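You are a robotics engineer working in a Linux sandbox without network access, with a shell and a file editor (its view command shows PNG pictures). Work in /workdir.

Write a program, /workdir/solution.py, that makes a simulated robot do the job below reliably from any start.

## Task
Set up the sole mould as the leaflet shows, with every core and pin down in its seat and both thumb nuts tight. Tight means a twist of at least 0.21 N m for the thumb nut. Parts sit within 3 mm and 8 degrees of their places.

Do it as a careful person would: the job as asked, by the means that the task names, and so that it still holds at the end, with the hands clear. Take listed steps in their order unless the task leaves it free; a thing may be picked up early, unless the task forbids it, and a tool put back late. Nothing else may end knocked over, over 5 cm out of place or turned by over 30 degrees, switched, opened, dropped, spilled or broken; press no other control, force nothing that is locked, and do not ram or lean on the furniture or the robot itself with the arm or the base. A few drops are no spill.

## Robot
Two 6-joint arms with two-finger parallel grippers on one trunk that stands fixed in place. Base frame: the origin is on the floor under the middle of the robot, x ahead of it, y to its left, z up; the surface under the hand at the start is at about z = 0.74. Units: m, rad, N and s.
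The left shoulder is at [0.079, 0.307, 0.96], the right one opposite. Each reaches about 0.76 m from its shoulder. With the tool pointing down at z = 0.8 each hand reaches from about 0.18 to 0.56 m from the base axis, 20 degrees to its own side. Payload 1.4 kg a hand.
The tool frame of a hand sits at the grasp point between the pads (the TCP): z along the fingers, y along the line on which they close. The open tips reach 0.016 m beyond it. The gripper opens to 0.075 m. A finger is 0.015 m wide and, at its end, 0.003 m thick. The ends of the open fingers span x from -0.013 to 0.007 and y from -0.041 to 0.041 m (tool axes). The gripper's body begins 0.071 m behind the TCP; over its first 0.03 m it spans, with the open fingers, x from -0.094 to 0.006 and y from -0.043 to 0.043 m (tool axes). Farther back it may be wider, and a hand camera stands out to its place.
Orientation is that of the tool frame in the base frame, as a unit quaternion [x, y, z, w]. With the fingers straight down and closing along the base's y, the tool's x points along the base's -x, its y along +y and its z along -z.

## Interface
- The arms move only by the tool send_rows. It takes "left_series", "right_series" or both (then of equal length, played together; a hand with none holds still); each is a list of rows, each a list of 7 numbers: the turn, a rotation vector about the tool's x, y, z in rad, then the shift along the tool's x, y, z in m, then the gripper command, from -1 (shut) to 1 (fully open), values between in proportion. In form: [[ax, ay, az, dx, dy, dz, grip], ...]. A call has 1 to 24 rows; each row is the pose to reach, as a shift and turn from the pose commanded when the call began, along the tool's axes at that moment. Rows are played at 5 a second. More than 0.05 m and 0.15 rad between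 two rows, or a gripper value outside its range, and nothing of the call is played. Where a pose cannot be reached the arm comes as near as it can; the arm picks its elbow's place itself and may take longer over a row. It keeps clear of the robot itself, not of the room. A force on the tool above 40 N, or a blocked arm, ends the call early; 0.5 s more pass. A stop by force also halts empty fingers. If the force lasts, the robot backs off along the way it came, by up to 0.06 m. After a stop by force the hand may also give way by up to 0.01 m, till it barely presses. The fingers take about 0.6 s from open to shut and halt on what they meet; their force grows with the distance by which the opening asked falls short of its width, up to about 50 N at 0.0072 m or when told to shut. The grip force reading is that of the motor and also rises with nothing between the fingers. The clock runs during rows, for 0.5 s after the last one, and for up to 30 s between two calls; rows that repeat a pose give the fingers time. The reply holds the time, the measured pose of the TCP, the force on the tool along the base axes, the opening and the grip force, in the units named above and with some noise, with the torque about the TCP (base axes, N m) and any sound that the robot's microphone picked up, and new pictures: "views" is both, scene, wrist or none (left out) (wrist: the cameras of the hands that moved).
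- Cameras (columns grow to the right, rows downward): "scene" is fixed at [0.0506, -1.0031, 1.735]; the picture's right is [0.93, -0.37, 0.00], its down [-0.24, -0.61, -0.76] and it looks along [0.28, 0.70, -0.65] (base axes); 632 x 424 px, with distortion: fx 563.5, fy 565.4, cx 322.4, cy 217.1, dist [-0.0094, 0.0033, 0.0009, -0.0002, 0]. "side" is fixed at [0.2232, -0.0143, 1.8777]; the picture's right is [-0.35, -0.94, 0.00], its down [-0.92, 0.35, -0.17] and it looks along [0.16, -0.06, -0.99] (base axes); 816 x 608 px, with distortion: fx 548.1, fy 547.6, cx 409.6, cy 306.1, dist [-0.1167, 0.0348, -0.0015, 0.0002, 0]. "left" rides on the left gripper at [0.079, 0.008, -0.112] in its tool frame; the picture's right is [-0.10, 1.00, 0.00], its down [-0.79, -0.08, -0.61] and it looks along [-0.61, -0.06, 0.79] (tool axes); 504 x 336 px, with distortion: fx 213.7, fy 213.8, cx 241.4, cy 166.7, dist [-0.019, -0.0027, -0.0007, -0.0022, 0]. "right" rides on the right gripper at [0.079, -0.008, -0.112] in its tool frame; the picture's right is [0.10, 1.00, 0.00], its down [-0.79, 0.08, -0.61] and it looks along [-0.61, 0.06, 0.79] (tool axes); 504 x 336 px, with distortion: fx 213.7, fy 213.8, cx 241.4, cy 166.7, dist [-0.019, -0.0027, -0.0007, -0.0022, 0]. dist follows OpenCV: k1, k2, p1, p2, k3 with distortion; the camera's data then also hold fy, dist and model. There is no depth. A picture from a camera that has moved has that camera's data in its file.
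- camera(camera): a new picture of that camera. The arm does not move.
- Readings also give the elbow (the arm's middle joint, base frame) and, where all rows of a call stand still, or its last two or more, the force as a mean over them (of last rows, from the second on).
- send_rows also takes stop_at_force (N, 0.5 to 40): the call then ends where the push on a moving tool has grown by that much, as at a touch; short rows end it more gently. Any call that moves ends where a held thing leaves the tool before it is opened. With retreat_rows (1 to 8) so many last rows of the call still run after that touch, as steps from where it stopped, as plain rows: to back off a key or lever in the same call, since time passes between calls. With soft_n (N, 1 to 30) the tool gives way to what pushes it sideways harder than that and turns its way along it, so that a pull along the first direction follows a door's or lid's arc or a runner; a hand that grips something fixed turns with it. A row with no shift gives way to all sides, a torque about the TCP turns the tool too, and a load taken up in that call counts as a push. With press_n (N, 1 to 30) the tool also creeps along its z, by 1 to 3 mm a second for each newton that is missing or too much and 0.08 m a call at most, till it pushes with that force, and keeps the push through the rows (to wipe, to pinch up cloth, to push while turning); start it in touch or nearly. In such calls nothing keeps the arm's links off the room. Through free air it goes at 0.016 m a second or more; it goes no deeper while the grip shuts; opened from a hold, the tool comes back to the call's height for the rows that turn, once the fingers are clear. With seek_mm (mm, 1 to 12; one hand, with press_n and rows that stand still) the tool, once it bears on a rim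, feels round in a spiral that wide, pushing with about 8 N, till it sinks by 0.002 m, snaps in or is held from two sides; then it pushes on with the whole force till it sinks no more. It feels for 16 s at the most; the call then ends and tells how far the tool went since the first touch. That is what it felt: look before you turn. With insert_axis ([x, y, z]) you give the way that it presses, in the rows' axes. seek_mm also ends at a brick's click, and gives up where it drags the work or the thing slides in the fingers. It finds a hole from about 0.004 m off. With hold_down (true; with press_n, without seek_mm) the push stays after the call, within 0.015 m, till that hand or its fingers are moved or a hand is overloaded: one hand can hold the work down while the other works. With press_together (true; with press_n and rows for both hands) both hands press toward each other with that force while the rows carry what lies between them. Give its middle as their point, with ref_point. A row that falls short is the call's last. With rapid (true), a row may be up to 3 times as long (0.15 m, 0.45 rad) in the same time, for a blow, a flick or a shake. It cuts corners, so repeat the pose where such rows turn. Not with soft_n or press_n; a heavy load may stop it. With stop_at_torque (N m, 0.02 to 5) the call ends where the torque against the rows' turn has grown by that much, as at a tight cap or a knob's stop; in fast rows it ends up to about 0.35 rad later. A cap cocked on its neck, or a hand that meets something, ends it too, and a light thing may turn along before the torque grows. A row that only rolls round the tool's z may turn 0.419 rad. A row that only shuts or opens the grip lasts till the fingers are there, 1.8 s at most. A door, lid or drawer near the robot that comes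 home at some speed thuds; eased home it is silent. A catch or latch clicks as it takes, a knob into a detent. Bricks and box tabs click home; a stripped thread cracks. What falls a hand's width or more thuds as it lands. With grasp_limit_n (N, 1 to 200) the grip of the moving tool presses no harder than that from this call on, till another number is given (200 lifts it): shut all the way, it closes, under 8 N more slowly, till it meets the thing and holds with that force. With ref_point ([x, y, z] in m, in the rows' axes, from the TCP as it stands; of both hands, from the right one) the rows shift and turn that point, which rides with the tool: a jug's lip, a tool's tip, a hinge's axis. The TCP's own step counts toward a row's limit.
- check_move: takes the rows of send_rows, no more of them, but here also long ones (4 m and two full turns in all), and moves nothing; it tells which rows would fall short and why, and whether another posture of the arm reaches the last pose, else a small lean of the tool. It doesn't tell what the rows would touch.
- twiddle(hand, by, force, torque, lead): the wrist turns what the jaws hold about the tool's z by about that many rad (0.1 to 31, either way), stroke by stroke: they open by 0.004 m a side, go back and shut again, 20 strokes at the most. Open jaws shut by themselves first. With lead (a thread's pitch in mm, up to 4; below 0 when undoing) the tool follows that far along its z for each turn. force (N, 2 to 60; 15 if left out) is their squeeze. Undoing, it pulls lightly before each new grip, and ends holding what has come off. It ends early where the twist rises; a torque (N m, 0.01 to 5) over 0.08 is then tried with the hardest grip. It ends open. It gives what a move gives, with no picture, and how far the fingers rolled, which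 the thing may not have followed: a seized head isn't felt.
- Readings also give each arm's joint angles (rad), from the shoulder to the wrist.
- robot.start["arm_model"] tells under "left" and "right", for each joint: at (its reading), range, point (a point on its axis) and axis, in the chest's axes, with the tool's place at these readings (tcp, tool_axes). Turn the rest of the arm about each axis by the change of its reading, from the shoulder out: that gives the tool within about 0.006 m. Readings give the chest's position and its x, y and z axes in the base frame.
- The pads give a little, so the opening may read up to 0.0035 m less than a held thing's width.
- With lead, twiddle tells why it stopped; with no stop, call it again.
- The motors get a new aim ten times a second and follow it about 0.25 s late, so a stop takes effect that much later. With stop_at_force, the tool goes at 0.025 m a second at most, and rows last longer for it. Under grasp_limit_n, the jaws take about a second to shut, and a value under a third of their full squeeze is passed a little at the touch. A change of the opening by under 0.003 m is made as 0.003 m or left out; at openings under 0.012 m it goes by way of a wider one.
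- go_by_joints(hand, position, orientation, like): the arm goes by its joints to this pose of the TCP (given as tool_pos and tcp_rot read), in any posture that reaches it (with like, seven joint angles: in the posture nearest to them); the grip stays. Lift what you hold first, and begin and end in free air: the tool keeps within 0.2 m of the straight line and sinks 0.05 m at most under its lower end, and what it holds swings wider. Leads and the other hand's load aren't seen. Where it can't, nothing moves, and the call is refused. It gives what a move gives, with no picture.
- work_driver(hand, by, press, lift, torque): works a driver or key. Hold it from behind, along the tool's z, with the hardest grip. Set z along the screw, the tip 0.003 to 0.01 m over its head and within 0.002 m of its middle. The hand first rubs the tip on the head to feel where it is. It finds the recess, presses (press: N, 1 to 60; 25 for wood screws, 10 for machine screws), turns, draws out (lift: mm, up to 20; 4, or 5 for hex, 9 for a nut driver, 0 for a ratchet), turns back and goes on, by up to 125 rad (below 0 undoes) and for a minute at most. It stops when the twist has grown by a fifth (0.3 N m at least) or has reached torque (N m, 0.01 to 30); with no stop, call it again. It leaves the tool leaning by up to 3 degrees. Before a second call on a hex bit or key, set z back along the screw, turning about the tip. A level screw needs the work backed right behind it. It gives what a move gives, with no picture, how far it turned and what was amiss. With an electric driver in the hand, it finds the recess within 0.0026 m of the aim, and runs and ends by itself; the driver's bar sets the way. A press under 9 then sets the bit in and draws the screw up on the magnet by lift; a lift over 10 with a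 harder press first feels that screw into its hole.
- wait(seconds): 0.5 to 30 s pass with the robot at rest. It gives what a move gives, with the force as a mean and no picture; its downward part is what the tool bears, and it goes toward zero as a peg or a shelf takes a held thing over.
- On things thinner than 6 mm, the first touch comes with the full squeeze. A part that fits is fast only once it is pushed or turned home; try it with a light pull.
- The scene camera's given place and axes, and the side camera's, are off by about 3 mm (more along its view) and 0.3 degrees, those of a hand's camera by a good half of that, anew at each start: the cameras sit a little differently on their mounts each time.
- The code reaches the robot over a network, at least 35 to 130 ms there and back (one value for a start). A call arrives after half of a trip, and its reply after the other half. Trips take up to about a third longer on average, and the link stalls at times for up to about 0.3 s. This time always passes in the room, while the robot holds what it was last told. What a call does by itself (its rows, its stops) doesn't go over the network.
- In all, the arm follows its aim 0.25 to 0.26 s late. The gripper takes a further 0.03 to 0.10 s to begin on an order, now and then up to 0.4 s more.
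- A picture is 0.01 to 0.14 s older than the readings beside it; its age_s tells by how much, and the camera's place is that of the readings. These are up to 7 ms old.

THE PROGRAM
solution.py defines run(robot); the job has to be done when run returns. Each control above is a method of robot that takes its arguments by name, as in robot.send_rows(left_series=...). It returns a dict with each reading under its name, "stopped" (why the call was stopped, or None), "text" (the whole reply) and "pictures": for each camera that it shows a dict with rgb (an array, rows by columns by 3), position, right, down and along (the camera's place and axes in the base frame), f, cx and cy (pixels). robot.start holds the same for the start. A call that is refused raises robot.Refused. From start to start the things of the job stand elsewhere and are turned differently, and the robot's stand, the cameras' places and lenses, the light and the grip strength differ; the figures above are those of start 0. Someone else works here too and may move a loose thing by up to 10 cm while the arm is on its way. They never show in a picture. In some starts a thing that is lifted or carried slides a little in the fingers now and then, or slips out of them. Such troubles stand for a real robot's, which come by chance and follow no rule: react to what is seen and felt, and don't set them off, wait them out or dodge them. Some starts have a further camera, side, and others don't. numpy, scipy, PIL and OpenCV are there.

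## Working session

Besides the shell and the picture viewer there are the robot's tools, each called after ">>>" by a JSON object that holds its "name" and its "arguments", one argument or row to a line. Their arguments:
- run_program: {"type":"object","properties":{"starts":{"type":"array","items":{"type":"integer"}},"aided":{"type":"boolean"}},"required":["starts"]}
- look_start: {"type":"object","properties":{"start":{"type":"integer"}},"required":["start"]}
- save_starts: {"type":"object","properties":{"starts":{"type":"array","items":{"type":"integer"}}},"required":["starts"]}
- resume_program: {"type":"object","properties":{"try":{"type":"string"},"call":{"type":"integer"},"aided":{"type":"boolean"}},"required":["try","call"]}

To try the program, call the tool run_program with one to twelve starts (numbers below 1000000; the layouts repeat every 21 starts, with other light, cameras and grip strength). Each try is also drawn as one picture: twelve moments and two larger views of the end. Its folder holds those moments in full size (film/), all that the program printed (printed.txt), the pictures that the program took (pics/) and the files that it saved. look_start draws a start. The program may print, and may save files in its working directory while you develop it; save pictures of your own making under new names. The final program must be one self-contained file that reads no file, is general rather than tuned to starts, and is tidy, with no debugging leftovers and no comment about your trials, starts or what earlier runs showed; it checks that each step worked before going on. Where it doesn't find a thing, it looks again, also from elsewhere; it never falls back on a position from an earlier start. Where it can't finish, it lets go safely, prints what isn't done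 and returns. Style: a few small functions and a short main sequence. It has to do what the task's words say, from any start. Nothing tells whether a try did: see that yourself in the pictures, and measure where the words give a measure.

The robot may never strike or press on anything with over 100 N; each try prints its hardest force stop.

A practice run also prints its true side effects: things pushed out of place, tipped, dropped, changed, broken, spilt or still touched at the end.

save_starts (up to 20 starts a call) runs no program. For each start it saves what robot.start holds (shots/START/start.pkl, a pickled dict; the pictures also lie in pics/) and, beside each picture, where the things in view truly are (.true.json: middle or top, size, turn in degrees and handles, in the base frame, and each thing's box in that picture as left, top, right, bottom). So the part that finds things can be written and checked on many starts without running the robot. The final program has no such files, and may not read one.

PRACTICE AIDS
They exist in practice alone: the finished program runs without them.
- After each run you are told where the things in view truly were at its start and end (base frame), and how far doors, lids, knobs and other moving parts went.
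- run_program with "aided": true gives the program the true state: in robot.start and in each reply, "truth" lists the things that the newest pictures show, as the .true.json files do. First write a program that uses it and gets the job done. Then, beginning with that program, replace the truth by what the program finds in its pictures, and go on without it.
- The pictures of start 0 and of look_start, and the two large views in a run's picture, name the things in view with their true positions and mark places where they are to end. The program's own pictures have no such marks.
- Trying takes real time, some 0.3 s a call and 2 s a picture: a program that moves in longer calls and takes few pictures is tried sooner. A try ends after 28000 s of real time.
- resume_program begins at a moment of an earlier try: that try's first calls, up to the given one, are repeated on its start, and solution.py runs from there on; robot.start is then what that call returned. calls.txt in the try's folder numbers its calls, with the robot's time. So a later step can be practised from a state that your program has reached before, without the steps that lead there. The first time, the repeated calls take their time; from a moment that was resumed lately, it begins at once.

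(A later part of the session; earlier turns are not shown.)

```bash
cd /workdir; cat src/job.py
```

```text
# ---------------------------------------------------------------- finding things

def rise(arm, height=CARRY):
    if arm.place[2] < height - 0.015:
        arm.glide(pose(UP * (height - arm.place[2])) @ arm.T)


def park(arm):
    home = inverse(arm.hand, pose([0.3, 0.42 * SIDE[arm.hand], TABLE + 0.19], tool_turn(0, 0)))
    if np.abs(arm.q - home).max() > 0.1:
        rise(arm)
        arm.swing(home)


def travel(world, arm, q):
    """Takes an arm to a posture above the things, with the other arm out of its way."""
    for other in world.arms:
        if other is not arm:
            park(other)
    rise(arm)
    arm.swing(q)


def hover_over(world, arm, tool, height=CARRY):
    travel(world, arm, arm.solve_near(pose(UP * (height - tool[2, 3])) @ tool))


def views_of(world, point, distance, bearings):
    """Takes the nearer hand's camera round a point, and gives the views that it gets to."""
    arm, views = nearer_arm(world, point), []
    postures = [viewpoint(arm, np.r_[point[:2], TABLE + 0.02], distance, bearing) for bearing in bearings]
    arm.jaws = WIDEST
    for q in dict.fromkeys(tuple(q) for q in postures if q is not None):
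        travel(world, arm, np.array(q))
        views.append(world.look(arm)[0])
    return views


def survey(world, point, things, bearing=None):
    """Looks over the table round a point, and searches the picture for those things whose place isn't known."""
    arm = nearer_arm(world, point)
    for view, thing in product(views_of(world, point, 0.28, [bearing]), things):
        for T in world.detect(view, thing, arm.tilt_doubt(), 0.45)[:5] if thing.local is None else []:
            world.put(thing, T, 0.01)
            if world.twin_odds(view, thing) < 0.91 and world.sight(arm, view, thing, world.covers(view)):
                break
            thing.local = None


def examine(world, part, point, spots):
    """Looks at a point from three sides, for a part that has fallen round there or into one of the spots.
    Gives the likeliest way that it lies, if any, and whether the views agree on it."""
    kind, layers, heights = part.kind, [*part.kind.layers, *part.kind.marks], world.heights()
    views = views_of(world, point, 0.17 + kind.rim[:, 1].max(), (-95, 0, 95))
    options, found = [(spot, kind.match) for spot in spots], [(False, 0, None)]
    for T in [T for view in views for T in world.detect(view, part, 0.003, 0.4)[:8]]:
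        options.append((replace(part, local=T), kind.match))
        leaning = triangulate(views, layers, T)
        if len(views) > 1 and is_propped(heights, apply(leaning, kind.middle)):
            options.append((replace(part, local=leaning), kind.match + 0.12))
    for spot, enough in options if views else []:
        floor = (world.floor(spot.place) - 0.001) * kind.round
        fits = [match(view, layers, spot.T, PLANAR * [0.003, 0.003, 0.05], floor) for view in views]
        scores = np.array([score - enough - np.sum((T[:3, 3] - spot.place) ** 2) / 0.012 ** 2 for score, _, T in fits])
        evidence = (scores + 0.1) * [length for _, length, _ in fits]
        note("option", thing=part.name, T=spot.T, spot=spot.parent and spot.parent.name, scores=scores, lengths=np.array([f[1] for f in fits]) / 1000, free=enough - kind.match)  # dev
        agreed = np.median(scores) > -0.08 and evidence.sum() > 20
        found.append((agreed, evidence.sum() if agreed else evidence.max(), spot))
    agreed, _, spot = max(found, key=lambda find: find[:2])
    return spot, agreed


def hints(world, thing):
    """Places to look for a thing: where it was, where the fixed cameras suggest, and all over the table."""
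    if thing.last is not None:
        yield thing.last
    for name in sorted(set(world.robot.start["pictures"]) - set(SIDE), reverse=True):
        for arm in world.arms:
            park(arm)
        view = View(world.robot.camera(camera=name)["pictures"][name])
        yield from (T[:3, 3] for T in world.detect(view, thing, 0.005, np.inf)[:1])
    yield from np.array(list(product([0.62, 0.4], [0.28, 0, -0.36])))


def nearer_arm(world, place):
    return min(world.arms, key=lambda arm: np.linalg.norm(arm.base[:2] - place[:2]))


def locate(world, thing):
    """Finds a thing that stands on the table."""
    for bearing in (None, -60, 60):
        for point in hints(world, thing):
            survey(world, point, [thing], bearing)
            if thing.known:
                return
    raise Missing("it is nowhere to be seen")


def locate_fallen(world, part, spots):
    """Finds a part that may have fallen, maybe into one of the spots. A find counts once it has been seen from close by."""
    for point in hints(world, part):
        for _ in range(3):
            spot, agreed = examine(world, part, point, spots)
            if not spot or np.linalg.norm(spot.place[:2] - point[:2]) < (0.05 if agreed else 0.02):
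                break
            point = spot.place
        if agreed:
            world.put(part, spot.T)
            part.parent, part.local = spot.parent, spot.local
            note("found", thing=part.name, T=spot.T, spot=spot.parent and spot.parent.name)  # dev
            return
    raise Missing("it is nowhere to be seen")


def calibrate(world, arm):
    """Looks at the plate from several sides, to learn the errors of an arm."""
    side, count = SIDE[arm.hand], 0
    for x, y, z, heading, lean in [(-10, 3, 15, -20, 0), (-6, 3, 10, 75, -15), (-2, 2, 9, -20, 35), (-8, 5, 10, -120, -10)]:
        place = world.plate.place + np.array([x, y * side, z]) / 100 + UP * PLATE_TOP
        travel(world, arm, arm.solve_near(pose(place, tool_turn(heading * side * DEG, lean * DEG))))
        count += world.plate in world.look(arm)[1]
    if count < 2:
        raise Trouble(f"the {arm.hand} hand doesn't see the plate")


def get_bearings(world):
    for arm in world.arms:
        arm.anchor()
    locate(world, world.plate)
    for arm in world.arms[::-1]:
        calibrate(world, arm)
        survey(world, np.array([0.55, 0.33 * SIDE[arm.hand]]), world.things)


# ---------------------------------------------------------------- taking and setting down

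def best_step(J, error):
    """The joint steps that leave the least error, given how unsure a step of each joint is."""
    options = []
    for chosen in map(np.array, product((0, 1), repeat=6)):
        A = J * chosen
        dq = np.linalg.solve(A.T @ A + np.eye(6) / 0.1 ** 2, A.T @ error)
        options.append((np.sum((error - A @ dq) ** 2) + np.sum((A * KICK_SCATTER) ** 2) / 2 + 9e9 * (not chosen.any()), dq))
    return min(options, key=lambda option: option[0])[1]


def trim(arm, measure, weights, tries=12):
    """Nudges an arm until the weighted error that measure gives is within one, or at least not far from that."""
    extra = np.zeros((2, 6))
    for left in range(tries, -1, -1):
        point, error = measure()
        note("trim", error=error, weighted=weights @ error)  # dev
        if np.abs(weights @ error).max() < max(1, 3 - left / 2):
            return
        if np.abs(extra).max() > 0.04:
            break
        dq = best_step(weights @ jacobian(arm.hand, arm.q, point), weights @ error)
        dq = np.clip(dq, np.minimum(Q_MIN - arm.q, 0), np.maximum(Q_MAX - arm.q, 0))
        before, way = arm.q, (np.int32(dq > 0), np.arange(6))
        if np.abs(dq).max() > 0.03:
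            dq *= min(1, 0.15 / np.abs(dq).max())
            arm.follow([before + dq * share for share in eased(0)])
        else:
            arm.nudge(dq, extra[way] * (dq != 0))
            note("nudge", dq=dq, got=arm.q - before, extra=extra[way] * (dq != 0), hand=arm.hand, q=before, held=arm.held and arm.held.name)  # dev
            extra[way] += np.clip((dq - (arm.q - before)) / KICK_GAIN / 2, -0.01, 0.01) * (dq != 0)
    arm.anchor()
    arm.jams.append(arm.T)
    raise Trouble("the hand can't be lined up")


def confirm(world, arm, part):
    """Makes sure with a hand's camera that a part still lies where it did.
    One that has been lost and found again at the same place is only hard to see from here."""
    carrier, (view, seen) = part.parent or part, world.look(arm)
    found_again = carrier.last is not None and np.linalg.norm(carrier.last - carrier.place) < 0.008
    mistaken = not carrier.handled and world.twin_odds(view, carrier) > 1.05
    if mistaken or not (carrier in seen or found_again):
        carrier.lose()
        raise Trouble("it is not where it was")


def squared(grasp, frame):
    """The pose of a part in the tool, once the jaws have centred the frame of its grip and set it square."""
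    now = grasp @ frame
    return twist(np.r_[0, -now[1, 3], 0, np.cross(now[:3, 1], [0, 1, 0])], now[:3, 3]) @ grasp


def take(world, part, carry):
    """Grips a part and lifts it."""
    arm = carry.arm
    arm.jaws = carry.opening
    hover_over(world, arm, part.T @ carry.hold)
    for height in (0.028, 0):
        confirm(world, arm, part)
        tool = part.T @ carry.hold
        arm.glide(pose(UP * height) @ tool)

    def measure():
        confirm(world, arm, part)
        if np.linalg.norm(difference(part.T @ carry.hold, tool)[:3]) > 0.01:
            arm.jams.append(arm.T)
            raise Trouble("it has moved")
        return arm.place, difference(part.T @ carry.hold, arm.T)

    axes = np.array([np.cross(tool[:3, 1], UP), tool[:3, 1], UP])
    trim(arm, measure, np.kron(np.eye(2), axes) / np.array([[0.0025, 0.0025, 0.002, 0.025, 0.03, 0.04]]).T, 10)
    arm.set_jaws(0)
    part.handled = True
    if abs(arm.opening - carry.grip[3]) > 0.005:
        part.lose()
        arm.set_jaws(carry.opening)
        raise Trouble("the jaws didn't close on it")
    world.look(arm)
    arm.held, arm.origin, arm.grasp = part, replace(part), squared(inv(arm.T) @ part.T, grip_frame(part.kind, carry.grip))
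    if part.parent is world.rack:
        world.put(world.rack, world.rack.T, 0.003)
    part.parent, part.local = arm, arm.grasp
    note("took", thing=part.name, local=part.local)  # dev
    arm.glide(pose(UP * 0.025) @ arm.T, 0.004)
    check_hold(world, arm)
    rise(arm, CARRY + 0.01)


def check_hold(world, arm, slides=()):
    """Looks at the things round a hand, and at how its part sits in the fingers. Tells whether it sits as it did."""
    part = arm.held
    view, _ = world.look(arm)
    if arm.opening < 0.004:
        raise Slip("it slipped out of the fingers")
    before = arm.T @ arm.grasp
    T, share = settle(view, part.kind, before, world.floor(part.place), slides)
    slid = bool(slides) and before[2, 3] - T[2, 3] > 0.002
    note("inhand", thing=part.name, share=share, by=difference(T, before))  # dev
    if share > 0.35 and (slid or not part.kind.round):
        part.local = inv(arm.T) @ T
        if slid:
            arm.grasp = part.local
            note("slid", thing=part.name, near=0, far=share, by=difference(T, before))  # dev
    return share > 0.5 and not slid


def bring(world, arm, goal):
    """Carries the held part to above its goal, keeping it on this side of the plate's far edge."""
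    part, plate = arm.held, world.plate.T
    rise(arm, CARRY + 0.01)
    beyond = apply(inv(plate) @ part.T, part.kind.rim)[:, 1].max() - 0.125
    if beyond > 0:
        arm.glide(pose(-plate[:3, 1] * beyond) @ arm.T, 0.02)
    hover_over(world, arm, goal.T @ inv(part.local), CARRY + 0.01)


def let_go(arm):
    arm.held = None
    arm.set_jaws(arm.opening + 0.012)
    rise(arm)


def lay_down(world, arm, goal):
    """Sets the held part on the table. Unless it stands upright, it may roll and has to be found again."""
    part = arm.held
    check_hold(world, arm, SLIDES)
    arm.glide(pose(UP * 0.012) @ goal.T @ inv(part.local))
    arm.glide(pose(UP * -0.003) @ goal.T @ inv(part.local), 0.004)
    world.put(part, twist(PLANAR @ PLANAR.T @ difference(part.T, goal.T), goal.place) @ goal.T)
    let_go(arm)
    if goal.T[2, 2] < 0.999:
        part.lose()


# ---------------------------------------------------------------- seating a part

SLIDES = (-0.003, -0.006, -0.009)


def lead_error(part, seat, height=0.0):
    """The leading point of a held part, and how it has to move to stand so high over its seat."""
    lead = pose(part.kind.lead)
    now = part.T @ lead
    return now[:3, 3], difference(pose(UP * height) @ seat.T @ lead, now)


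def gap(T, seat):
    """How far a part at a pose stands above its seat, where it does most."""
    return (apply(T, seat.kind.rim) - apply(seat.T, seat.kind.rim))[:, 2].max()


def sits_in(world, view, seat):
    """Tells whether a picture shows a part down in a seat."""
    T, share = settle(view, seat.kind, seat.T, world.floor(seat.place) + 0.002, (0.004, 0.008, 0.012))
    note("sits", thing=seat.name, share=share, gap=gap(T, seat))  # dev
    return share > 0.42 and gap(T, seat) < 0.0025


def enter(world, arm, seat):
    """Lines the held part up over its seat and lowers it by the shoulder alone, so that no other joint can jump."""
    part, depth = arm.held, seat.kind.depth
    arc = jacobian(arm.hand, arm.solve(seat.T @ inv(part.local)), apply(seat.T, part.kind.lead + UP * depth))[:3, 1]
    shear = np.eye(6)
    shear[:2, 2] = -arc[:2] / arc[2]

    def measure():
        check_hold(world, arm)
        point, error = lead_error(part, seat, depth)
        return point, error + np.r_[arc / arc[2] * HOVER, 0, 0, 0]

    arm.glide(pose(arc / arc[2] * HOVER + UP * depth) @ seat.T @ inv(part.local))
    yaw = 0.1 if part.kind.round else 0.008 if depth > 0.02 else 0.02
    trim(arm, measure, shear / np.array([[0.0006, 0.0006, 0.0035, 0.025, 0.025, yaw]]).T, 15)
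    fall = lead_error(part, seat, depth - 0.007)[1][2]
    arm.follow([arm.q + np.eye(6)[1] * fall / arc[2] * share for share in eased(2)], 0.5)


def press_home(world, arm, seat):
    """Works the held part down into its seat. Tells whether it got there."""
    part = arm.held
    note("lowered", thing=part.name, error=lead_error(part, seat)[1])  # dev
    for push in (2, 5, 8):
        arm.wiggle(pose(UP * lead_error(part, seat)[1][2]) @ arm.T, push)
        check_hold(world, arm)
        error = lead_error(part, seat)[1]
        note("pushed", thing=part.name, error=error, gap=gap(part.T, seat))  # dev
        if gap(part.T, seat) < 0.0025 and np.linalg.norm(error[:2]) < 0.003:
            return True
        if gap(part.T, seat) > seat.kind.depth - 0.002:
            break
    return False


def insert(world, arm, seat):
    """Puts the held part down in its seat and lets go."""
    part = arm.held
    for farther in (0, 1, -1, 2, -2) if part.kind.round else (0, 0, 0):
        if not check_hold(world, arm, SLIDES) and part.kind.mass > 0.25:
            raise Trouble("it has shifted in the fingers")
        if farther:  # the camera can hardly tell how far off a small part is
            part.local = pose((arm.grasp - arm.mount)[:3, 3] * farther / 100) @ arm.grasp
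        enter(world, arm, seat)
        if press_home(world, arm, seat):
            part.parent, part.local = seat.parent, seat.local
            let_go(arm)
            if not sits_in(world, world.look(arm)[0], seat):
                part.lose()
                raise Trouble("it doesn't sit in its seat")
            return
        arm.glide(pose(UP * 0.03) @ arm.T, 0.006)
    raise Trouble("it doesn't go into its seat")


def deliver(world, arm, goal):
    bring(world, arm, goal)
    (lay_down if goal.parent is None else insert)(world, arm, goal)


def flat_hand(world, arm, part, length, leans, tip):
    """Finds how to lay a hand on its side, with the lower fingertip at a place by a part, and to draw it back.
    Gives the pose of the tool on the part and the way that it points; both are None where the arm falls short."""
    heights, body, ways = world.heights([part]), part.body, [(np.inf, None, None)]
    for lean, side, turn in product(leans, (1, -1), (0, 15 * DEG)):
        heading = heading_to(arm, part.place) - side * turn
        R, away = tool_turn(heading, lean) @ rot(UP * side * np.pi / 2), rot(UP * heading)[:, 0]
        ahead, height = tip(((body - body.mean(0)) @ away).max())
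        lower = np.array([PAD[0], (arm.jaws / 2 + 0.002) * np.sign(-R[2, 1]), 0.015])
        tool = pose(np.r_[body.mean(0)[:2], height] + away * ahead - R @ lower, R)
        short = np.linalg.norm(arm.model(arm.solve_near(tool))[0][:3, 3] - tool[:3, 3])
        if short < 0.005 and all(is_clear(pose(UP * 0.002 - away * length * k) @ tool, heights, arm.jaws) for k in (0, 0.5, 1)):
            ways.append((lean + 100 * short - 0.1 * side * SIDE[arm.hand], inv(part.T) @ tool, away))
    return min(ways, key=lambda way: way[0])[1:]


def drag(world, part):
    """Draws a part that no grip reaches nearer: hooked by its far edge, or else pinched by its near rim."""
    arm, top = nearer_arm(world, part.place), part.body[:, 2].max()
    arm.jaws, length = 0, np.linalg.norm((part.place - arm.base)[:2]) - (0.48 if stance_of(part.T) else 0.6)
    hold, away = flat_hand(world, arm, part, length, np.arange(50, 71, 4) * DEG, lambda radius: (radius + 0.009, top - 0.004))
    pinch = hold is None and part.kind is NUT and stance_of(part.T) != 1
    if pinch:
        arm.jaws, length = 0.022, 0.05
        hold, away = flat_hand(world, arm, part, length, [66 * DEG], lambda radius: (0.006 - radius, TABLE))
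    if hold is None or length < 0.03:
        return shove(world, arm, part)
    note("drag", lean=np.arccos(-hold[2, 2]) / DEG, pinch=pinch)  # dev

    def move(back, up, push=0.0):
        arm.glide(pose(UP * up - away * back) @ part.T @ hold, 0.008, push)

    hover_over(world, arm, part.T @ hold)
    confirm(world, arm, part)
    move(0.012 * pinch, 0.025)
    world.look(arm)
    move(0.012 * pinch, 0.01)
    move(0.012 * pinch, -0.002, 1.5)
    if pinch:
        move(0, -0.002, 1)
        arm.set_jaws(0, 8)
        move(length, 0.002)
        arm.set_jaws(0.022)
        move(length + 0.015, 0.002)
    else:
        move(length, -0.002, 1.5 + 15 * part.kind.mass)
    part.local = pose(-away * length) @ part.T
    part.lose()


def shove(world, arm, part):
    """Pushes a part that is hemmed in toward open ground, with the fingers shut."""
    heights, body, middle = world.heights([part]), np.vstack([part.body, part.place]), apply(part.T, part.kind.middle)
    ways = []
    for way, heading, lean in product(TURNS, TURNS[::2], LEANS[[0, 7, -1]]):
        along, R = rot(UP * way)[:, 0], tool_turn(heading, lean)
        tool = pose(middle + along * (((body - middle) @ along).min() - 0.01) - UP * 0.002 - R[:, 2] * 0.015, R)
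        steps = np.linspace(0 * along, 0.05 * along, 6)
        blocked = np.mean(height_at(heights, body + steps[:, None]) > body[:, 2] + 0.002)
        cost = 30 * blocked + 0.3 * along[0] + max(strain(arm, pose(step) @ tool, heights, 0) for step in steps)
        ways.append((cost, inv(part.T) @ tool, steps[-1]))
    cost, hold, shift = min(ways, key=lambda way: way[0])
    if cost == np.inf:
        raise Trouble("no grip reaches it")
    note("shove", shift=shift, cost=cost, tool=part.T @ hold)  # dev
    arm.jaws = 0
    hover_over(world, arm, part.T @ hold)
    for step in (UP * 0.025, 0 * UP, shift):
        world.look(arm)
        arm.glide(pose(step) @ part.T @ hold, 0.006)
    part.local = pose(shift) @ part.T
    part.lose()


# ---------------------------------------------------------------- turning the nuts

PITCH = 0.00125
SWEEP = 92 * DEG
NUT_DOWN = PLATE_TOP + RING_TOP
TWIST, TIGHT = 0.55, 0.35   # N m: what the wrist tries, and what the nut has to withstand of it


def withstands_twist(arm):
    """Twists the nut between the jaws in small steps, and tells whether it no longer gives."""
    twists = []
    for _ in range(6):
        before = arm.q[5]
        arm.send([arm.rest(arm.q) + np.eye(6)[5] * (BAND + TWIST / STIFFNESS)] * 3)
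        note("twist", turned=arm.q[5] - before, lag=arm.aim - arm.q)  # dev
        twists.append(TWIST - (arm.q[5] - before) * STIFFNESS[5])
        if twists[-1] < TIGHT / 2:
            return False
    return np.mean(twists[1:]) > TIGHT


def tighten(world, nut):
    """Spins a nut down its stud, stroke by stroke with a light grip, and then twists it tight."""
    arm = nearer_arm(world, nut.place)
    outward, down = heading_to(arm, nut.place), replace(nut, local=flat(*nut.local[:2, 3], NUT_DOWN))

    def tool(turn):
        return pose(down.place - UP * 0.001) @ hold_pose(NUT, (0, 0, outward + turn), 13 * DEG)

    def stroke(end, push=0.0):
        start = np.angle(complex(arm.T[1, 1], -arm.T[0, 1]) * np.exp(-1j * outward))
        arm.follow([arm.solve_near(tool(start + (end - start) * share)) for share in eased(abs(end - start) / 0.26)], push)

    def measure():
        world.look(arm)
        return arm.place, difference(tool(SWEEP), arm.T)

    arm.jaws = 0.043
    hover_over(world, arm, tool(SWEEP))
    for height in (0.03, 0):
        world.look(arm)
        arm.glide(pose(UP * height) @ tool(SWEEP))
    for _ in range(20):
        trim(arm, measure, np.diag(1 / np.array([0.003, 0.003, 0.002, 0.04, 0.04, 0.3])), 7)
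        arm.set_jaws(0)
        if arm.opening < 0.02:
            nut.lose()
            let_go(arm)
            raise Trouble("it has come off its stud")
        tight = withstands_twist(arm)
        if not tight:
            arm.set_jaws(0, 12)
            stroke(-SWEEP, 1)
        note("stroke", torque=(arm.aim - arm.q - BAND)[5] * STIFFNESS[5], opening=arm.opening)  # dev
        arm.set_jaws(0.043)
        nut.local = flat(*nut.local[:2, 3], max(nut.local[2, 3] - PITCH * SWEEP / np.pi, NUT_DOWN))
        if tight:
            break
        stroke(SWEEP)
    rise(arm)
    if not (tight and sits_in(world, world.look(arm)[0], down)):
        raise Trouble("it doesn't get tight")


# ---------------------------------------------------------------- the job


def advance(world, part, seat):
    """Takes a part one step toward its seat."""
    if part.parent in world.arms:
        return deliver(world, part.parent, part.parent.origin)
    if part.local is None and part.handled:
        return locate_fallen(world, part, [spot for spot in (part.hole, seat) if spot and spot.known])
    if not part.known:
        return locate(world, part.parent or part)
    carry = plan_carry(world, part, seat)
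    if not carry.arm:
        return drag(world, part)
    note("plan", thing=part.name, hand=carry.arm.hand, grip=carry.grip, hold=carry.hold, cost=carry.cost, final=carry.goal.parent is world.plate)  # dev
    take(world, part, carry)
    deliver(world, carry.arm, carry.goal)


def fill(world, seat):
    """Brings a part to a seat, and begins anew where a step goes amiss."""
    loose = [part for part in world.parts if part.kind is seat.kind and part.parent is not world.plate]
    part, why = min(loose, key=lambda part: part.place[0] if part.known else np.inf), "it can't be brought within reach"
    for _ in range(24):
        try:
            if part.parent is not world.plate:
                advance(world, part, seat)
            if part.parent is world.plate:
                return tighten(world, part) if part.kind is NUT else None
        except (Trouble, world.robot.Refused) as trouble:
            note("trouble", thing=part.name, text=str(trouble))  # dev
            why = trouble
            if isinstance(trouble, Missing):
                break
            if isinstance(trouble, Slip) and part.parent in world.arms:
                part.parent.held = None
                part.lose()
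    raise Trouble(why)


def clear_away(world):
    """Puts back what a hand still holds and takes both hands out of the way."""
    for arm in world.arms:
        with suppress(Trouble, world.robot.Refused):
            if arm.held:
                deliver(world, arm, arm.origin)
        with suppress(Trouble, world.robot.Refused):
            if arm.held:
                deliver(world, arm, Thing("", None, None, flat(*clear_spot(world, world.heights()), TABLE, yaw_of(arm.held.T))))
        with suppress(Trouble, world.robot.Refused):
            park(arm)


def run(robot):
    robot = logged(robot)  # dev
    world = World(robot)
    to_do = list(world.seats)
    try:
        get_bearings(world)
        while to_do:
            fill(world, to_do[0])
            to_do.pop(0)
        print("The mould is set up.")
    except (Trouble, robot.Refused) as trouble:
        print(f"Stopped at the {to_do[0].name}: {trouble}. Not done: {', '.join(seat.name for seat in to_do)}.")
    clear_away(world)
```

```bash
cd /workdir; cat src/kin.py src/log.py src/shapes.py
```

```text
"""Sets up the sole mould: cores, stamps, pins, bush, rings and thumb nuts, in the leaflet's order.

Parts are found by matching their outlines in the pictures. The same matches teach a Kalman filter how far each
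hand lies from where it is read. The soft joints are driven with their friction and their load allowed for.
"""
from contextlib import suppress
from dataclasses import dataclass, replace
from functools import lru_cache
from itertools import product

import cv2
import numpy as np
from scipy import fft
from scipy.spatial.transform import Rotation

UP = np.array([0.0, 0.0, 1.0])
DEG = np.pi / 180
TABLE = 0.74


class Trouble(Exception):
    """A step did not work."""


class Slip(Trouble):
    """The fingers have lost their hold."""


class Missing(Trouble):
    """A thing can't be found anywhere."""


# ---------------------------------------------------------------- poses and kinematics

def rot(v):
    return cv2.Rodrigues(np.asarray(v, float))[0]


def rotvec(R):
    return Rotation.from_matrix(R).as_rotvec()


def pose(p=(0, 0, 0), R=np.eye(3)):
    T = np.eye(4)
    T[:3, :3], T[:3, 3] = R, p
    return T


def flat(x=0.0, y=0.0, z=0.0, yaw=0.0):
    return pose([x, y, z], rot(UP * yaw))


def yaw_of(T):
    return np.arctan2(T[1, 0], T[0, 0])


def stance_of(T):
    """0 for upright, 1 for lying on its side, 2 for standing on its head."""
    return int(T[2, 2] < 0.7) + int(T[2, 2] < -0.7)


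def inv(T):
    return pose(-T[:3, :3].T @ T[:3, 3], T[:3, :3].T)


def apply(T, points):
    return np.asarray(points, float) @ T[:3, :3].T + T[:3, 3]


def twist(x, centre):
    """The motion of a shift x[:3] and a turn x[3:] about a centre."""
    R = rot(x[3:])
    return pose(centre + x[:3] - R @ centre, R)


def difference(A, B):
    """The shift and turn, in the base frame, from pose B to pose A."""
    return np.r_[A[:3, 3] - B[:3, 3], rotvec(A[:3, :3] @ B[:3, :3].T)]


def lever(offset):
    """Refers a small shift and turn to a point that lies this far off."""
    M = np.eye(6)
    M[:3, 3:] = np.cross(np.eye(3), offset).T
    return M


def tool_turn(heading, lean):
    """Tool axes with level jaws: the fingers lean from straight down toward the heading."""
    return rot([0, 0, heading]) @ rot([0, np.pi - lean, 0])


SIDE = {"left": 1, "right": -1}
UPPER, FORE, FORE_BEND = 0.264, np.hypot(0.245, 0.06), np.arctan2(0.06, 0.245)
LINKS = np.array([[0.06, 0.3, 0.96], [0.02, 0, 0], [0, 0, UPPER], [0.245, 0, 0.06], [0.074, 0, 0], [0, 0, 0]])
AXES = np.eye(3)[[2, 1, 1, 1, 2, 0]]
FLANGE = pose([0.1663, 0, -0.044], rot([0, np.pi / 2, 0]))
Q_MIN = np.array([-2.0, -1.5, -0.98, -1.535, -1.535, -2.059])  # a straighter elbow shakes
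Q_MAX = np.array([2.0, 2.05, 1.48, 1.535, 1.535, 2.059])


def joints_from_reading(hand, angles):
    a, s = angles, SIDE[hand]
    return np.array([-s * a[0], a[1], a[3] - np.pi / 2, a[4], s * (a[5] - np.pi / 2), -s * a[6]])


def joint_frames(hand, q):
    T, frames = np.eye(4), []
    for link, axis, angle in zip(LINKS * [1, SIDE[hand], 1], AXES, q):
        T = T @ pose(link, rot(axis * angle))
        frames.append(T)
    return np.array(frames)


def forward(hand, q):
    return joint_frames(hand, q)[-1] @ FLANGE


def inverse(hand, T):
    """Joint angles for a tool pose; the elbow comes out straight where the pose is too far off."""
    W = T @ inv(FLANGE)
    p = W[:3, 3] - LINKS[0] * [1, SIDE[hand], 1]
    yaw = np.arctan2(p[1], p[0])
    R = rot([0, 0, -yaw]) @ W[:3, :3]
    pitch = np.arctan2(-R[2, 0], R[0, 0])
    r = np.hypot(p[0], p[1]) - LINKS[1, 0] - LINKS[4, 0] * np.cos(pitch)
    z = p[2] + LINKS[4, 0] * np.sin(pitch)
    bend = np.arccos(np.clip((r * r + z * z - UPPER ** 2 - FORE ** 2) / (2 * UPPER * FORE), -1, 1))
    shoulder = np.arctan2(r, z) - np.arctan2(FORE * np.sin(bend), UPPER + FORE * np.cos(bend))
    elbow = bend - np.pi / 2 + FORE_BEND
    swing = np.arcsin(np.clip(R[1, 0], -1, 1))
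    return np.array([yaw, shoulder, elbow, pitch - shoulder - elbow, swing, np.arctan2(-R[1, 2], R[1, 1])])


def leeway(q):
    """How far the joints are from the nearest end of their range."""
    return min(np.min(q - Q_MIN), np.min(Q_MAX - q))


def jacobian(hand, q, point):
    """Columns: how each joint shifts a point that rides with the tool, and turns the tool."""
    frames = joint_frames(hand, q)
    axes = np.einsum("kij,kj->ki", frames[:, :3, :3], AXES)
    return np.vstack([np.cross(axes, point - frames[:, :3, 3]).T, axes.T])


def read_joints(hand, reply):
    """The joint angles, refined by the finer readings of the tool and the elbow."""
    q = joints_from_reading(hand, reply[hand + "_joint angles"])
    T, elbow = forward(hand, q), joint_frames(hand, q)[2, :3, 3]
    read = pose(reply[hand + "_tool_pos"], Rotation.from_quat(reply[hand + "_tcp_rot"]).as_matrix())
    A = np.vstack([np.eye(6), jacobian(hand, q, T[:3, 3]), jacobian(hand, q, elbow)[:3] * [1, 1, 0, 0, 0, 0]])
    b = np.r_[np.zeros(6), difference(read, T), reply[hand + "_elbow"] - elbow]
    weight = np.repeat([1, 1, 5, 1, 5], 3)
    return q + np.linalg.lstsq(A * weight[:, None], b * weight, rcond=None)[0]


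import pickle
import time as _time
_LOG = []


class Logged:
    def __init__(self, robot):
        self._r = robot
        self.start = robot.start
        self.Refused = robot.Refused
        self._f = open("log.pkl", "wb")
        self.count = 0
        self.note("start", {}, robot.start)

    def note(self, name, args, reply=None):
        pickle.dump((name, args, reply, self.count), self._f)
        self._f.flush()

    def __getattr__(self, name):
        fn = getattr(self._r, name)

        def call(**args):
            reply = fn(**args)
            self.count += 1
            self.note(name, args, reply)
            return reply
        return call


def logged(robot):
    _LOG.append(Logged(robot))
    return _LOG[-1]


def note(name, **args):
    if _LOG:
        _LOG[-1].note(name, args)


# ---------------------------------------------------------------- the parts

def curve(mm):
    """A smooth closed outline along control points in millimetres."""
    p = np.reshape(mm, (-1, 2)) / 1000
    t = np.arange(4)[:, None, None] / 4
    weights = [(1 - t) ** 3, 3 * t ** 3 - 6 * t ** 2 + 4, -3 * t ** 3 + 3 * t ** 2 + 3 * t + 1, t ** 3]
    return sum(w / 6 * np.roll(p, 1 - k, 0) for k, w in enumerate(weights)).swapaxes(0, 1).reshape(-1, 2)


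def circle(radius, x=0.0, y=0.0):
    """A round outline, from millimetres."""
    a = np.linspace(0, 2 * np.pi, 16 if radius < 8 else 32, endpoint=False)
    return (np.c_[np.cos(a), np.sin(a)] * radius + [x, y]) / 1000


def box(width, length, corner, x=0.0, y=0.0):
    """A box outline with round corners, from millimetres."""
    a = np.linspace(0, np.pi / 2, 5) + np.arange(4)[:, None] * np.pi / 2
    signs = np.array([[[1, 1]], [[-1, 1]], [[-1, -1]], [[1, -1]]])
    arcs = np.dstack([np.cos(a), np.sin(a)]) * corner + signs * [width / 2 - corner, length / 2 - corner]
    sides = [np.linspace(p, q, int(np.hypot(*(q - p)) / 4) + 3)[1:-1] for p, q in zip(arcs[:, -1], np.roll(arcs[:, 0], -1, 0))]
    return (np.vstack([np.vstack(pair) for pair in zip(arcs, sides)]) + [x, y]) / 1000


def mirrored(outline):
    return (outline * [-1, 1])[::-1]


def lifted(outline, z):
    return np.c_[outline, np.full(len(outline), z)]


def moved(edges, T):
    return np.hstack([apply(T, edges[:, :3]), edges[:, 3:6] @ T[:3, :3].T, edges[:, 6:9] @ T[:3, :3].T, edges[:, 9:]])


@dataclass
class Layer:
    """A slab of a part. Its ink is a mix of colours that is higher inside the outlines than outside.
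    Some walls mirror the floor and don't show, except where they face up."""
    outlines: list
    bottom: float
    top: float
    ink: tuple
    walls: bool = True

    def __post_init__(self):
        rims, rows, rise = [], [], (self.top - self.bottom) / 7
        for line in self.outlines:
            along = lifted(np.roll(line, -1, 0) - np.roll(line, 1, 0), 0) / 2
            out = np.cross(along, UP) / np.linalg.norm(along, axis=1)[:, None]
            up, ink, faces = UP + 0 * out, self.ink + 0 * out, (out + np.roll(out, 1, 0), out + np.roll(out, -1, 0))
            lines = [(self.top, along, out + up, up, out), (self.bottom, along, out - up, -up, out)]
            lines += [(self.bottom + rise * (k + 0.5), up * rise, out, *faces) for k in range(7)]
            rows += [np.hstack([lifted(line, z), step, away, ink, a, b]) for z, step, away, a, b in lines]
            rims.append(np.hstack([lifted(line, 0), along, out, ink]))
        self.rim, self.samples = np.vstack(rims), np.vstack(rows)

    def upper(self, T):
        """The height, in the part's frame, of the face that points up."""
        return self.top if T[2, 2] > 0 else self.bottom

    def rim_only(self, T):
        return not self.walls and abs(T[2, 2]) > 0.9

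    def contour(self, T, eye):
        """Edges at a pose, as seen from a point: rows of place, step along the edge, outward direction and ink."""
        if self.rim_only(T):
            return moved(self.rim, T @ pose(UP * self.upper(T)))
        s = self.samples
        ray = apply(inv(T), eye) - s[:, :3]
        edges = moved(s[((ray * s[:, 12:15]).sum(1) > 0) != ((ray * s[:, 15:]).sum(1) > 0), :12], T)
        return edges if self.walls else edges[edges[:, 8] > -0.3]

    def mirrored(self):
        return replace(self, outlines=[mirrored(line) for line in self.outlines])

    def shifted(self, by):
        return replace(self, outlines=[line + by[:2] for line in self.outlines], bottom=self.bottom + by[2], top=self.top + by[2])


@dataclass(eq=False)
class Kind:
    """A sort of part, in its own frame: the origin is under its middle and y points to the toe."""
    layers: list
    grips: tuple = ()       # x, y, heading of the hand, width between the jaws
    tips: float = 0.0       # height of the fingertips on it
    depth: float = 0.0      # how far it goes down after it has met its seat
    mass: float = 0.0
    round: bool = False
    lead: tuple = (0, 0, 0)  # the point that meets the seat first
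    twins: tuple = ()       # the turns, in degrees, at which its mirror image looks much like it
    match: float = 0.58     # the share of its outline that has to show where it is expected
    marks: tuple = ()       # further layers, which tell its upper side from the lower one

    @property
    def rim(self):
        return lifted(self.layers[0].outlines[0], self.layers[0].top)

    @property
    def middle(self):
        return UP * self.layers[0].top * 0.65

    def tilted(self, tilt):
        """Its pose on a floor, tilted toward its flatter side. Where its shank is in the way, that sticks in a hole."""
        head, R = self.layers[0], rot([-tilt if self.rim[:, 1].mean() > 0.001 else tilt, 0, 0])
        lowest = min((lifted(head.outlines[0], z) @ R[2]).min() for z in (head.bottom, head.top))
        return pose([0, -R[1, 2] * head.top / 2, -lowest], R) if tilt else np.eye(4)

    def mirrored(self):
        grips = tuple((-x, y, np.pi - heading, width) for x, y, heading, width in self.grips)
        return replace(self, layers=[layer.mirrored() for layer in self.layers], grips=grips)


def across(x, y, heading, width):
    """The two grips at a place, from millimetres and degrees."""
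    return tuple((x / 1000, y / 1000, (heading + half) * DEG, width / 1000) for half in (0, 180))


def all_round(width):
    return sum((across(0, 0, heading, width) for heading in range(0, 180, 15)), ())


def both_sides(*outlines):
    return [*outlines, *map(mirrored, outlines)]


UNSEEN, DARK, WARM, STEEL, BRASS = (0, 0, 0), (-0.33, -0.33, -0.33), (0.7, 0, -0.7), (0, -0.2, 1.0), (-0.3, 1.2, -1.15)
GREY, SILVER, BLACK, SOOT, COOL = (0.9, -1.2, 0.3), (1.0, -0.3, 0), (0.2, -1.0, 0.3), (-0.9, -0.1, 0.3), (0, -1.0, 1.0)
SOLE_X, STUD_Y, PLATE_TOP, RING_TOP, STUD_TOP = 68.9, -102.2, 0.032, 0.012, 0.0245
SOLE = curve([-0.2, -82.4, 9.6, -80.9, 18.5, -76.4, 25.4, -69.3, 29.9, -60.6, 31.1, -50.9, 30.9, -41.2, 30.7, -31.7,
              29.9, -22.2, 31.1, -12.7, 31.8, -3.2, 32, 6.3, 32.6, 15.8, 36.5, 24.6, 38.8, 33.9, 38.5, 43.6, 39, 53.1,
              38, 62.7, 33.8, 71.5, 27.5, 78.8, 19.6, 84.4, 10.8, 88.5, 1.5, 91, -8.1, 91.9, -17.9, 91.9, -27.2, 88.4,
              -33.7, 80.9, -37.3, 71.6, -38.5, 62, -38.8, 52.4, -38.4, 42.8, -38.7, 33.3, -36.1, 24, -32.4, 15.1,
              -31.9, 5.6, -31.9, -4, -30.4, -13.5, -25.9, -22.5, -29.2, -31.9, -31.2, -41.3, -31, -50.9, -30, -60.5,
              -25.4, -69.3, -18.5, -76.3, -10, -80.7])
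RING_RIM = curve([0, -119.9, 11, -116.3, 17.5, -106.9, 16.8, -95.5, 23.6, -87.1, 32.5, -80.7, 38.5, -71.7, 42.8, -61.7,
                  43.7, -50.8, 43.8, -40.2, 43.1, -29.6, 43, -19, 44.3, -8.5, 44.8, 2.1, 44.9, 12.7, 49.2, 22.5,
                  51.4, 33.1, 51.2, 44, 51.7, 54.7, 50.6, 65.5, 46.3, 75.5, 41.3, 84.9, 45.3, 95.4, 47.1, 107.3,
                  37.9, 116, 25.8, 116.1, 18.4, 106.8, 8.5, 103, -2.2, 105, -12.9, 105, -23.8, 104.3, -33.6, 99.7,
                  -41.5, 92.6, -46.8, 83.4, -50, 73.4, -51.3, 62.9, -51.5, 52.3, -51.1, 41.8, -51.3, 31.2, -48.3, 21.1,
                  -44.8, 11.1, -44.5, 0.2, -44.7, -10.5, -40, -20.5, -42.1, -31.3, -44.1, -41.8, -43.6, -52.4,
                  -42.5, -62.9, -38.2, -72.3, -32.4, -80.8, -23.6, -87.1, -16.8, -95.4, -17.4, -107.1, -11, -116.3])
HEEL_RIM = curve([0, -19.8, 8, -18.1, 14.9, -13.6, 19.2, -6.5, 20.2, 1.5, 20, 7.9, 20.1, 14.8, 19.5, 18, 15.8, 18.3,
                  7.9, 18.2, 0, 18.3, -7.9, 18.2, -15.8, 18.3, -19.5, 18, -20.1, 14.8, -20, 7.9, -20.2, 1.5,
                  -19.2, -6.5, -14.9, -13.6, -8, -18.1])
TOE_RIM = curve([0, -26.8, 10.8, -26.7, 19.7, -26.8, 24.4, -26.4, 26.6, -20.9, 27, -11.8, 27.2, -2, 26.8, 6.9,
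                 21.6, 15.2, 13.5, 20.8, 4, 25.5, -5.9, 26.9, -15, 27.4, -21.7, 23.7, -26.1, 15, -26.7, 4.9,
                 -26.6, -4.9, -26.6, -13.8, -26.1, -20.6, -24.4, -26.5, -18.7, -26.8, -9.8, -26.7])

PLATE = Kind([
    Layer([box(280.4, 256.5, 9)], 0, PLATE_TOP, GREY, False),
    Layer(both_sides(SOLE + [SOLE_X / 1000, 0], box(20.8, 5, 0.3, 18.4, -24.1)), 0.0324, 0.0324, DARK, False),
    Layer(both_sides(circle(3.72, SOLE_X - 20, 7.8), circle(3.72, SOLE_X + 20, 7.8), circle(6.85, SOLE_X, -18.2))
          + [circle(7.11, 0, -24.1)], PLATE_TOP, PLATE_TOP, DARK, False),
    Layer(both_sides(circle(4, SOLE_X, STUD_Y), circle(4.5, SOLE_X + 32.2, 101.7)), PLATE_TOP, PLATE_TOP + STUD_TOP, UNSEEN)],
    match=0.45)
RACK = Kind([
    Layer([box(74.3, 170.4, 4)], 0, 0.02, WARM, False),
    Layer(both_sides(circle(6.9, 20, -62), circle(3.8, 20, -18), circle(3.8, 20, 22)) + [circle(7.1, 0, 64)], 0.02, 0.02, DARK, False)],
    twins=(180,), match=0.45)
HEEL = Kind([Layer([HEEL_RIM], 0.002, 0.021, WARM)], across(0, 6, 90, 41) + across(0, 0, 0, 38), 0.01, 0.006, 0.22,
            marks=(Layer([box(11, 11, 1, 0, 1.8)], 0.021, 0.021, SILVER, False),))
TOE = Kind([Layer([TOE_RIM], 0.002, 0.019, WARM)], across(0, -3, 90, 55) + across(-8, 0, 0, 54) + across(-1.5, -4.5, 128, 60.5),
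           0.009, 0.006, 0.41, twins=(0, 90, 180, 270), marks=(Layer([box(11, 11, 1, 0, -1.2)], 0.019, 0.019, SILVER, False),))
STAMP = Kind([Layer([circle(8.2)], 0.0145, 0.029, BRASS), Layer([circle(6.5)], 0.002, 0.0145, BRASS)],
             all_round(17), 0.017, 0.014, 0.045, True, match=0.5)
PIN = Kind([Layer([circle(5.65)], 0.0145, 0.03, SOOT), Layer([circle(3.5)], 0.0015, 0.0145, DARK)],
           all_round(12), 0.017, 0.014, 0.02, True)
BUSH = Kind([Layer([circle(13)], 0.014, 0.028, STEEL, False), Layer([circle(5.6)], 0, 0.014, STEEL, False),
             Layer([circle(3.5)] * 2, 0.028, 0.028, DARK, False)], all_round(26), 0.017, 0.014, 0.08, True, match=0.45)
RING = Kind([Layer([RING_RIM, SOLE[::-1], circle(4.6, 0, STUD_Y)[::-1], circle(5.2, 32.2, 101.7)[::-1]],
                   0, RING_TOP, SILVER, False)],
            across(37.3, -14, 86, 13), 0.0025, STUD_TOP, 0.27, False, (0, STUD_Y / 1000, 0))
NUT = Kind([Layer([circle(14.4)], 0.004, 0.015, BLACK), Layer([circle(8.5)], 0, 0.004, BLACK),
            Layer([circle(4)], 0, 0.015, DARK, False)], all_round(29.5), 0.004, 0.005, 0.045, True)
```

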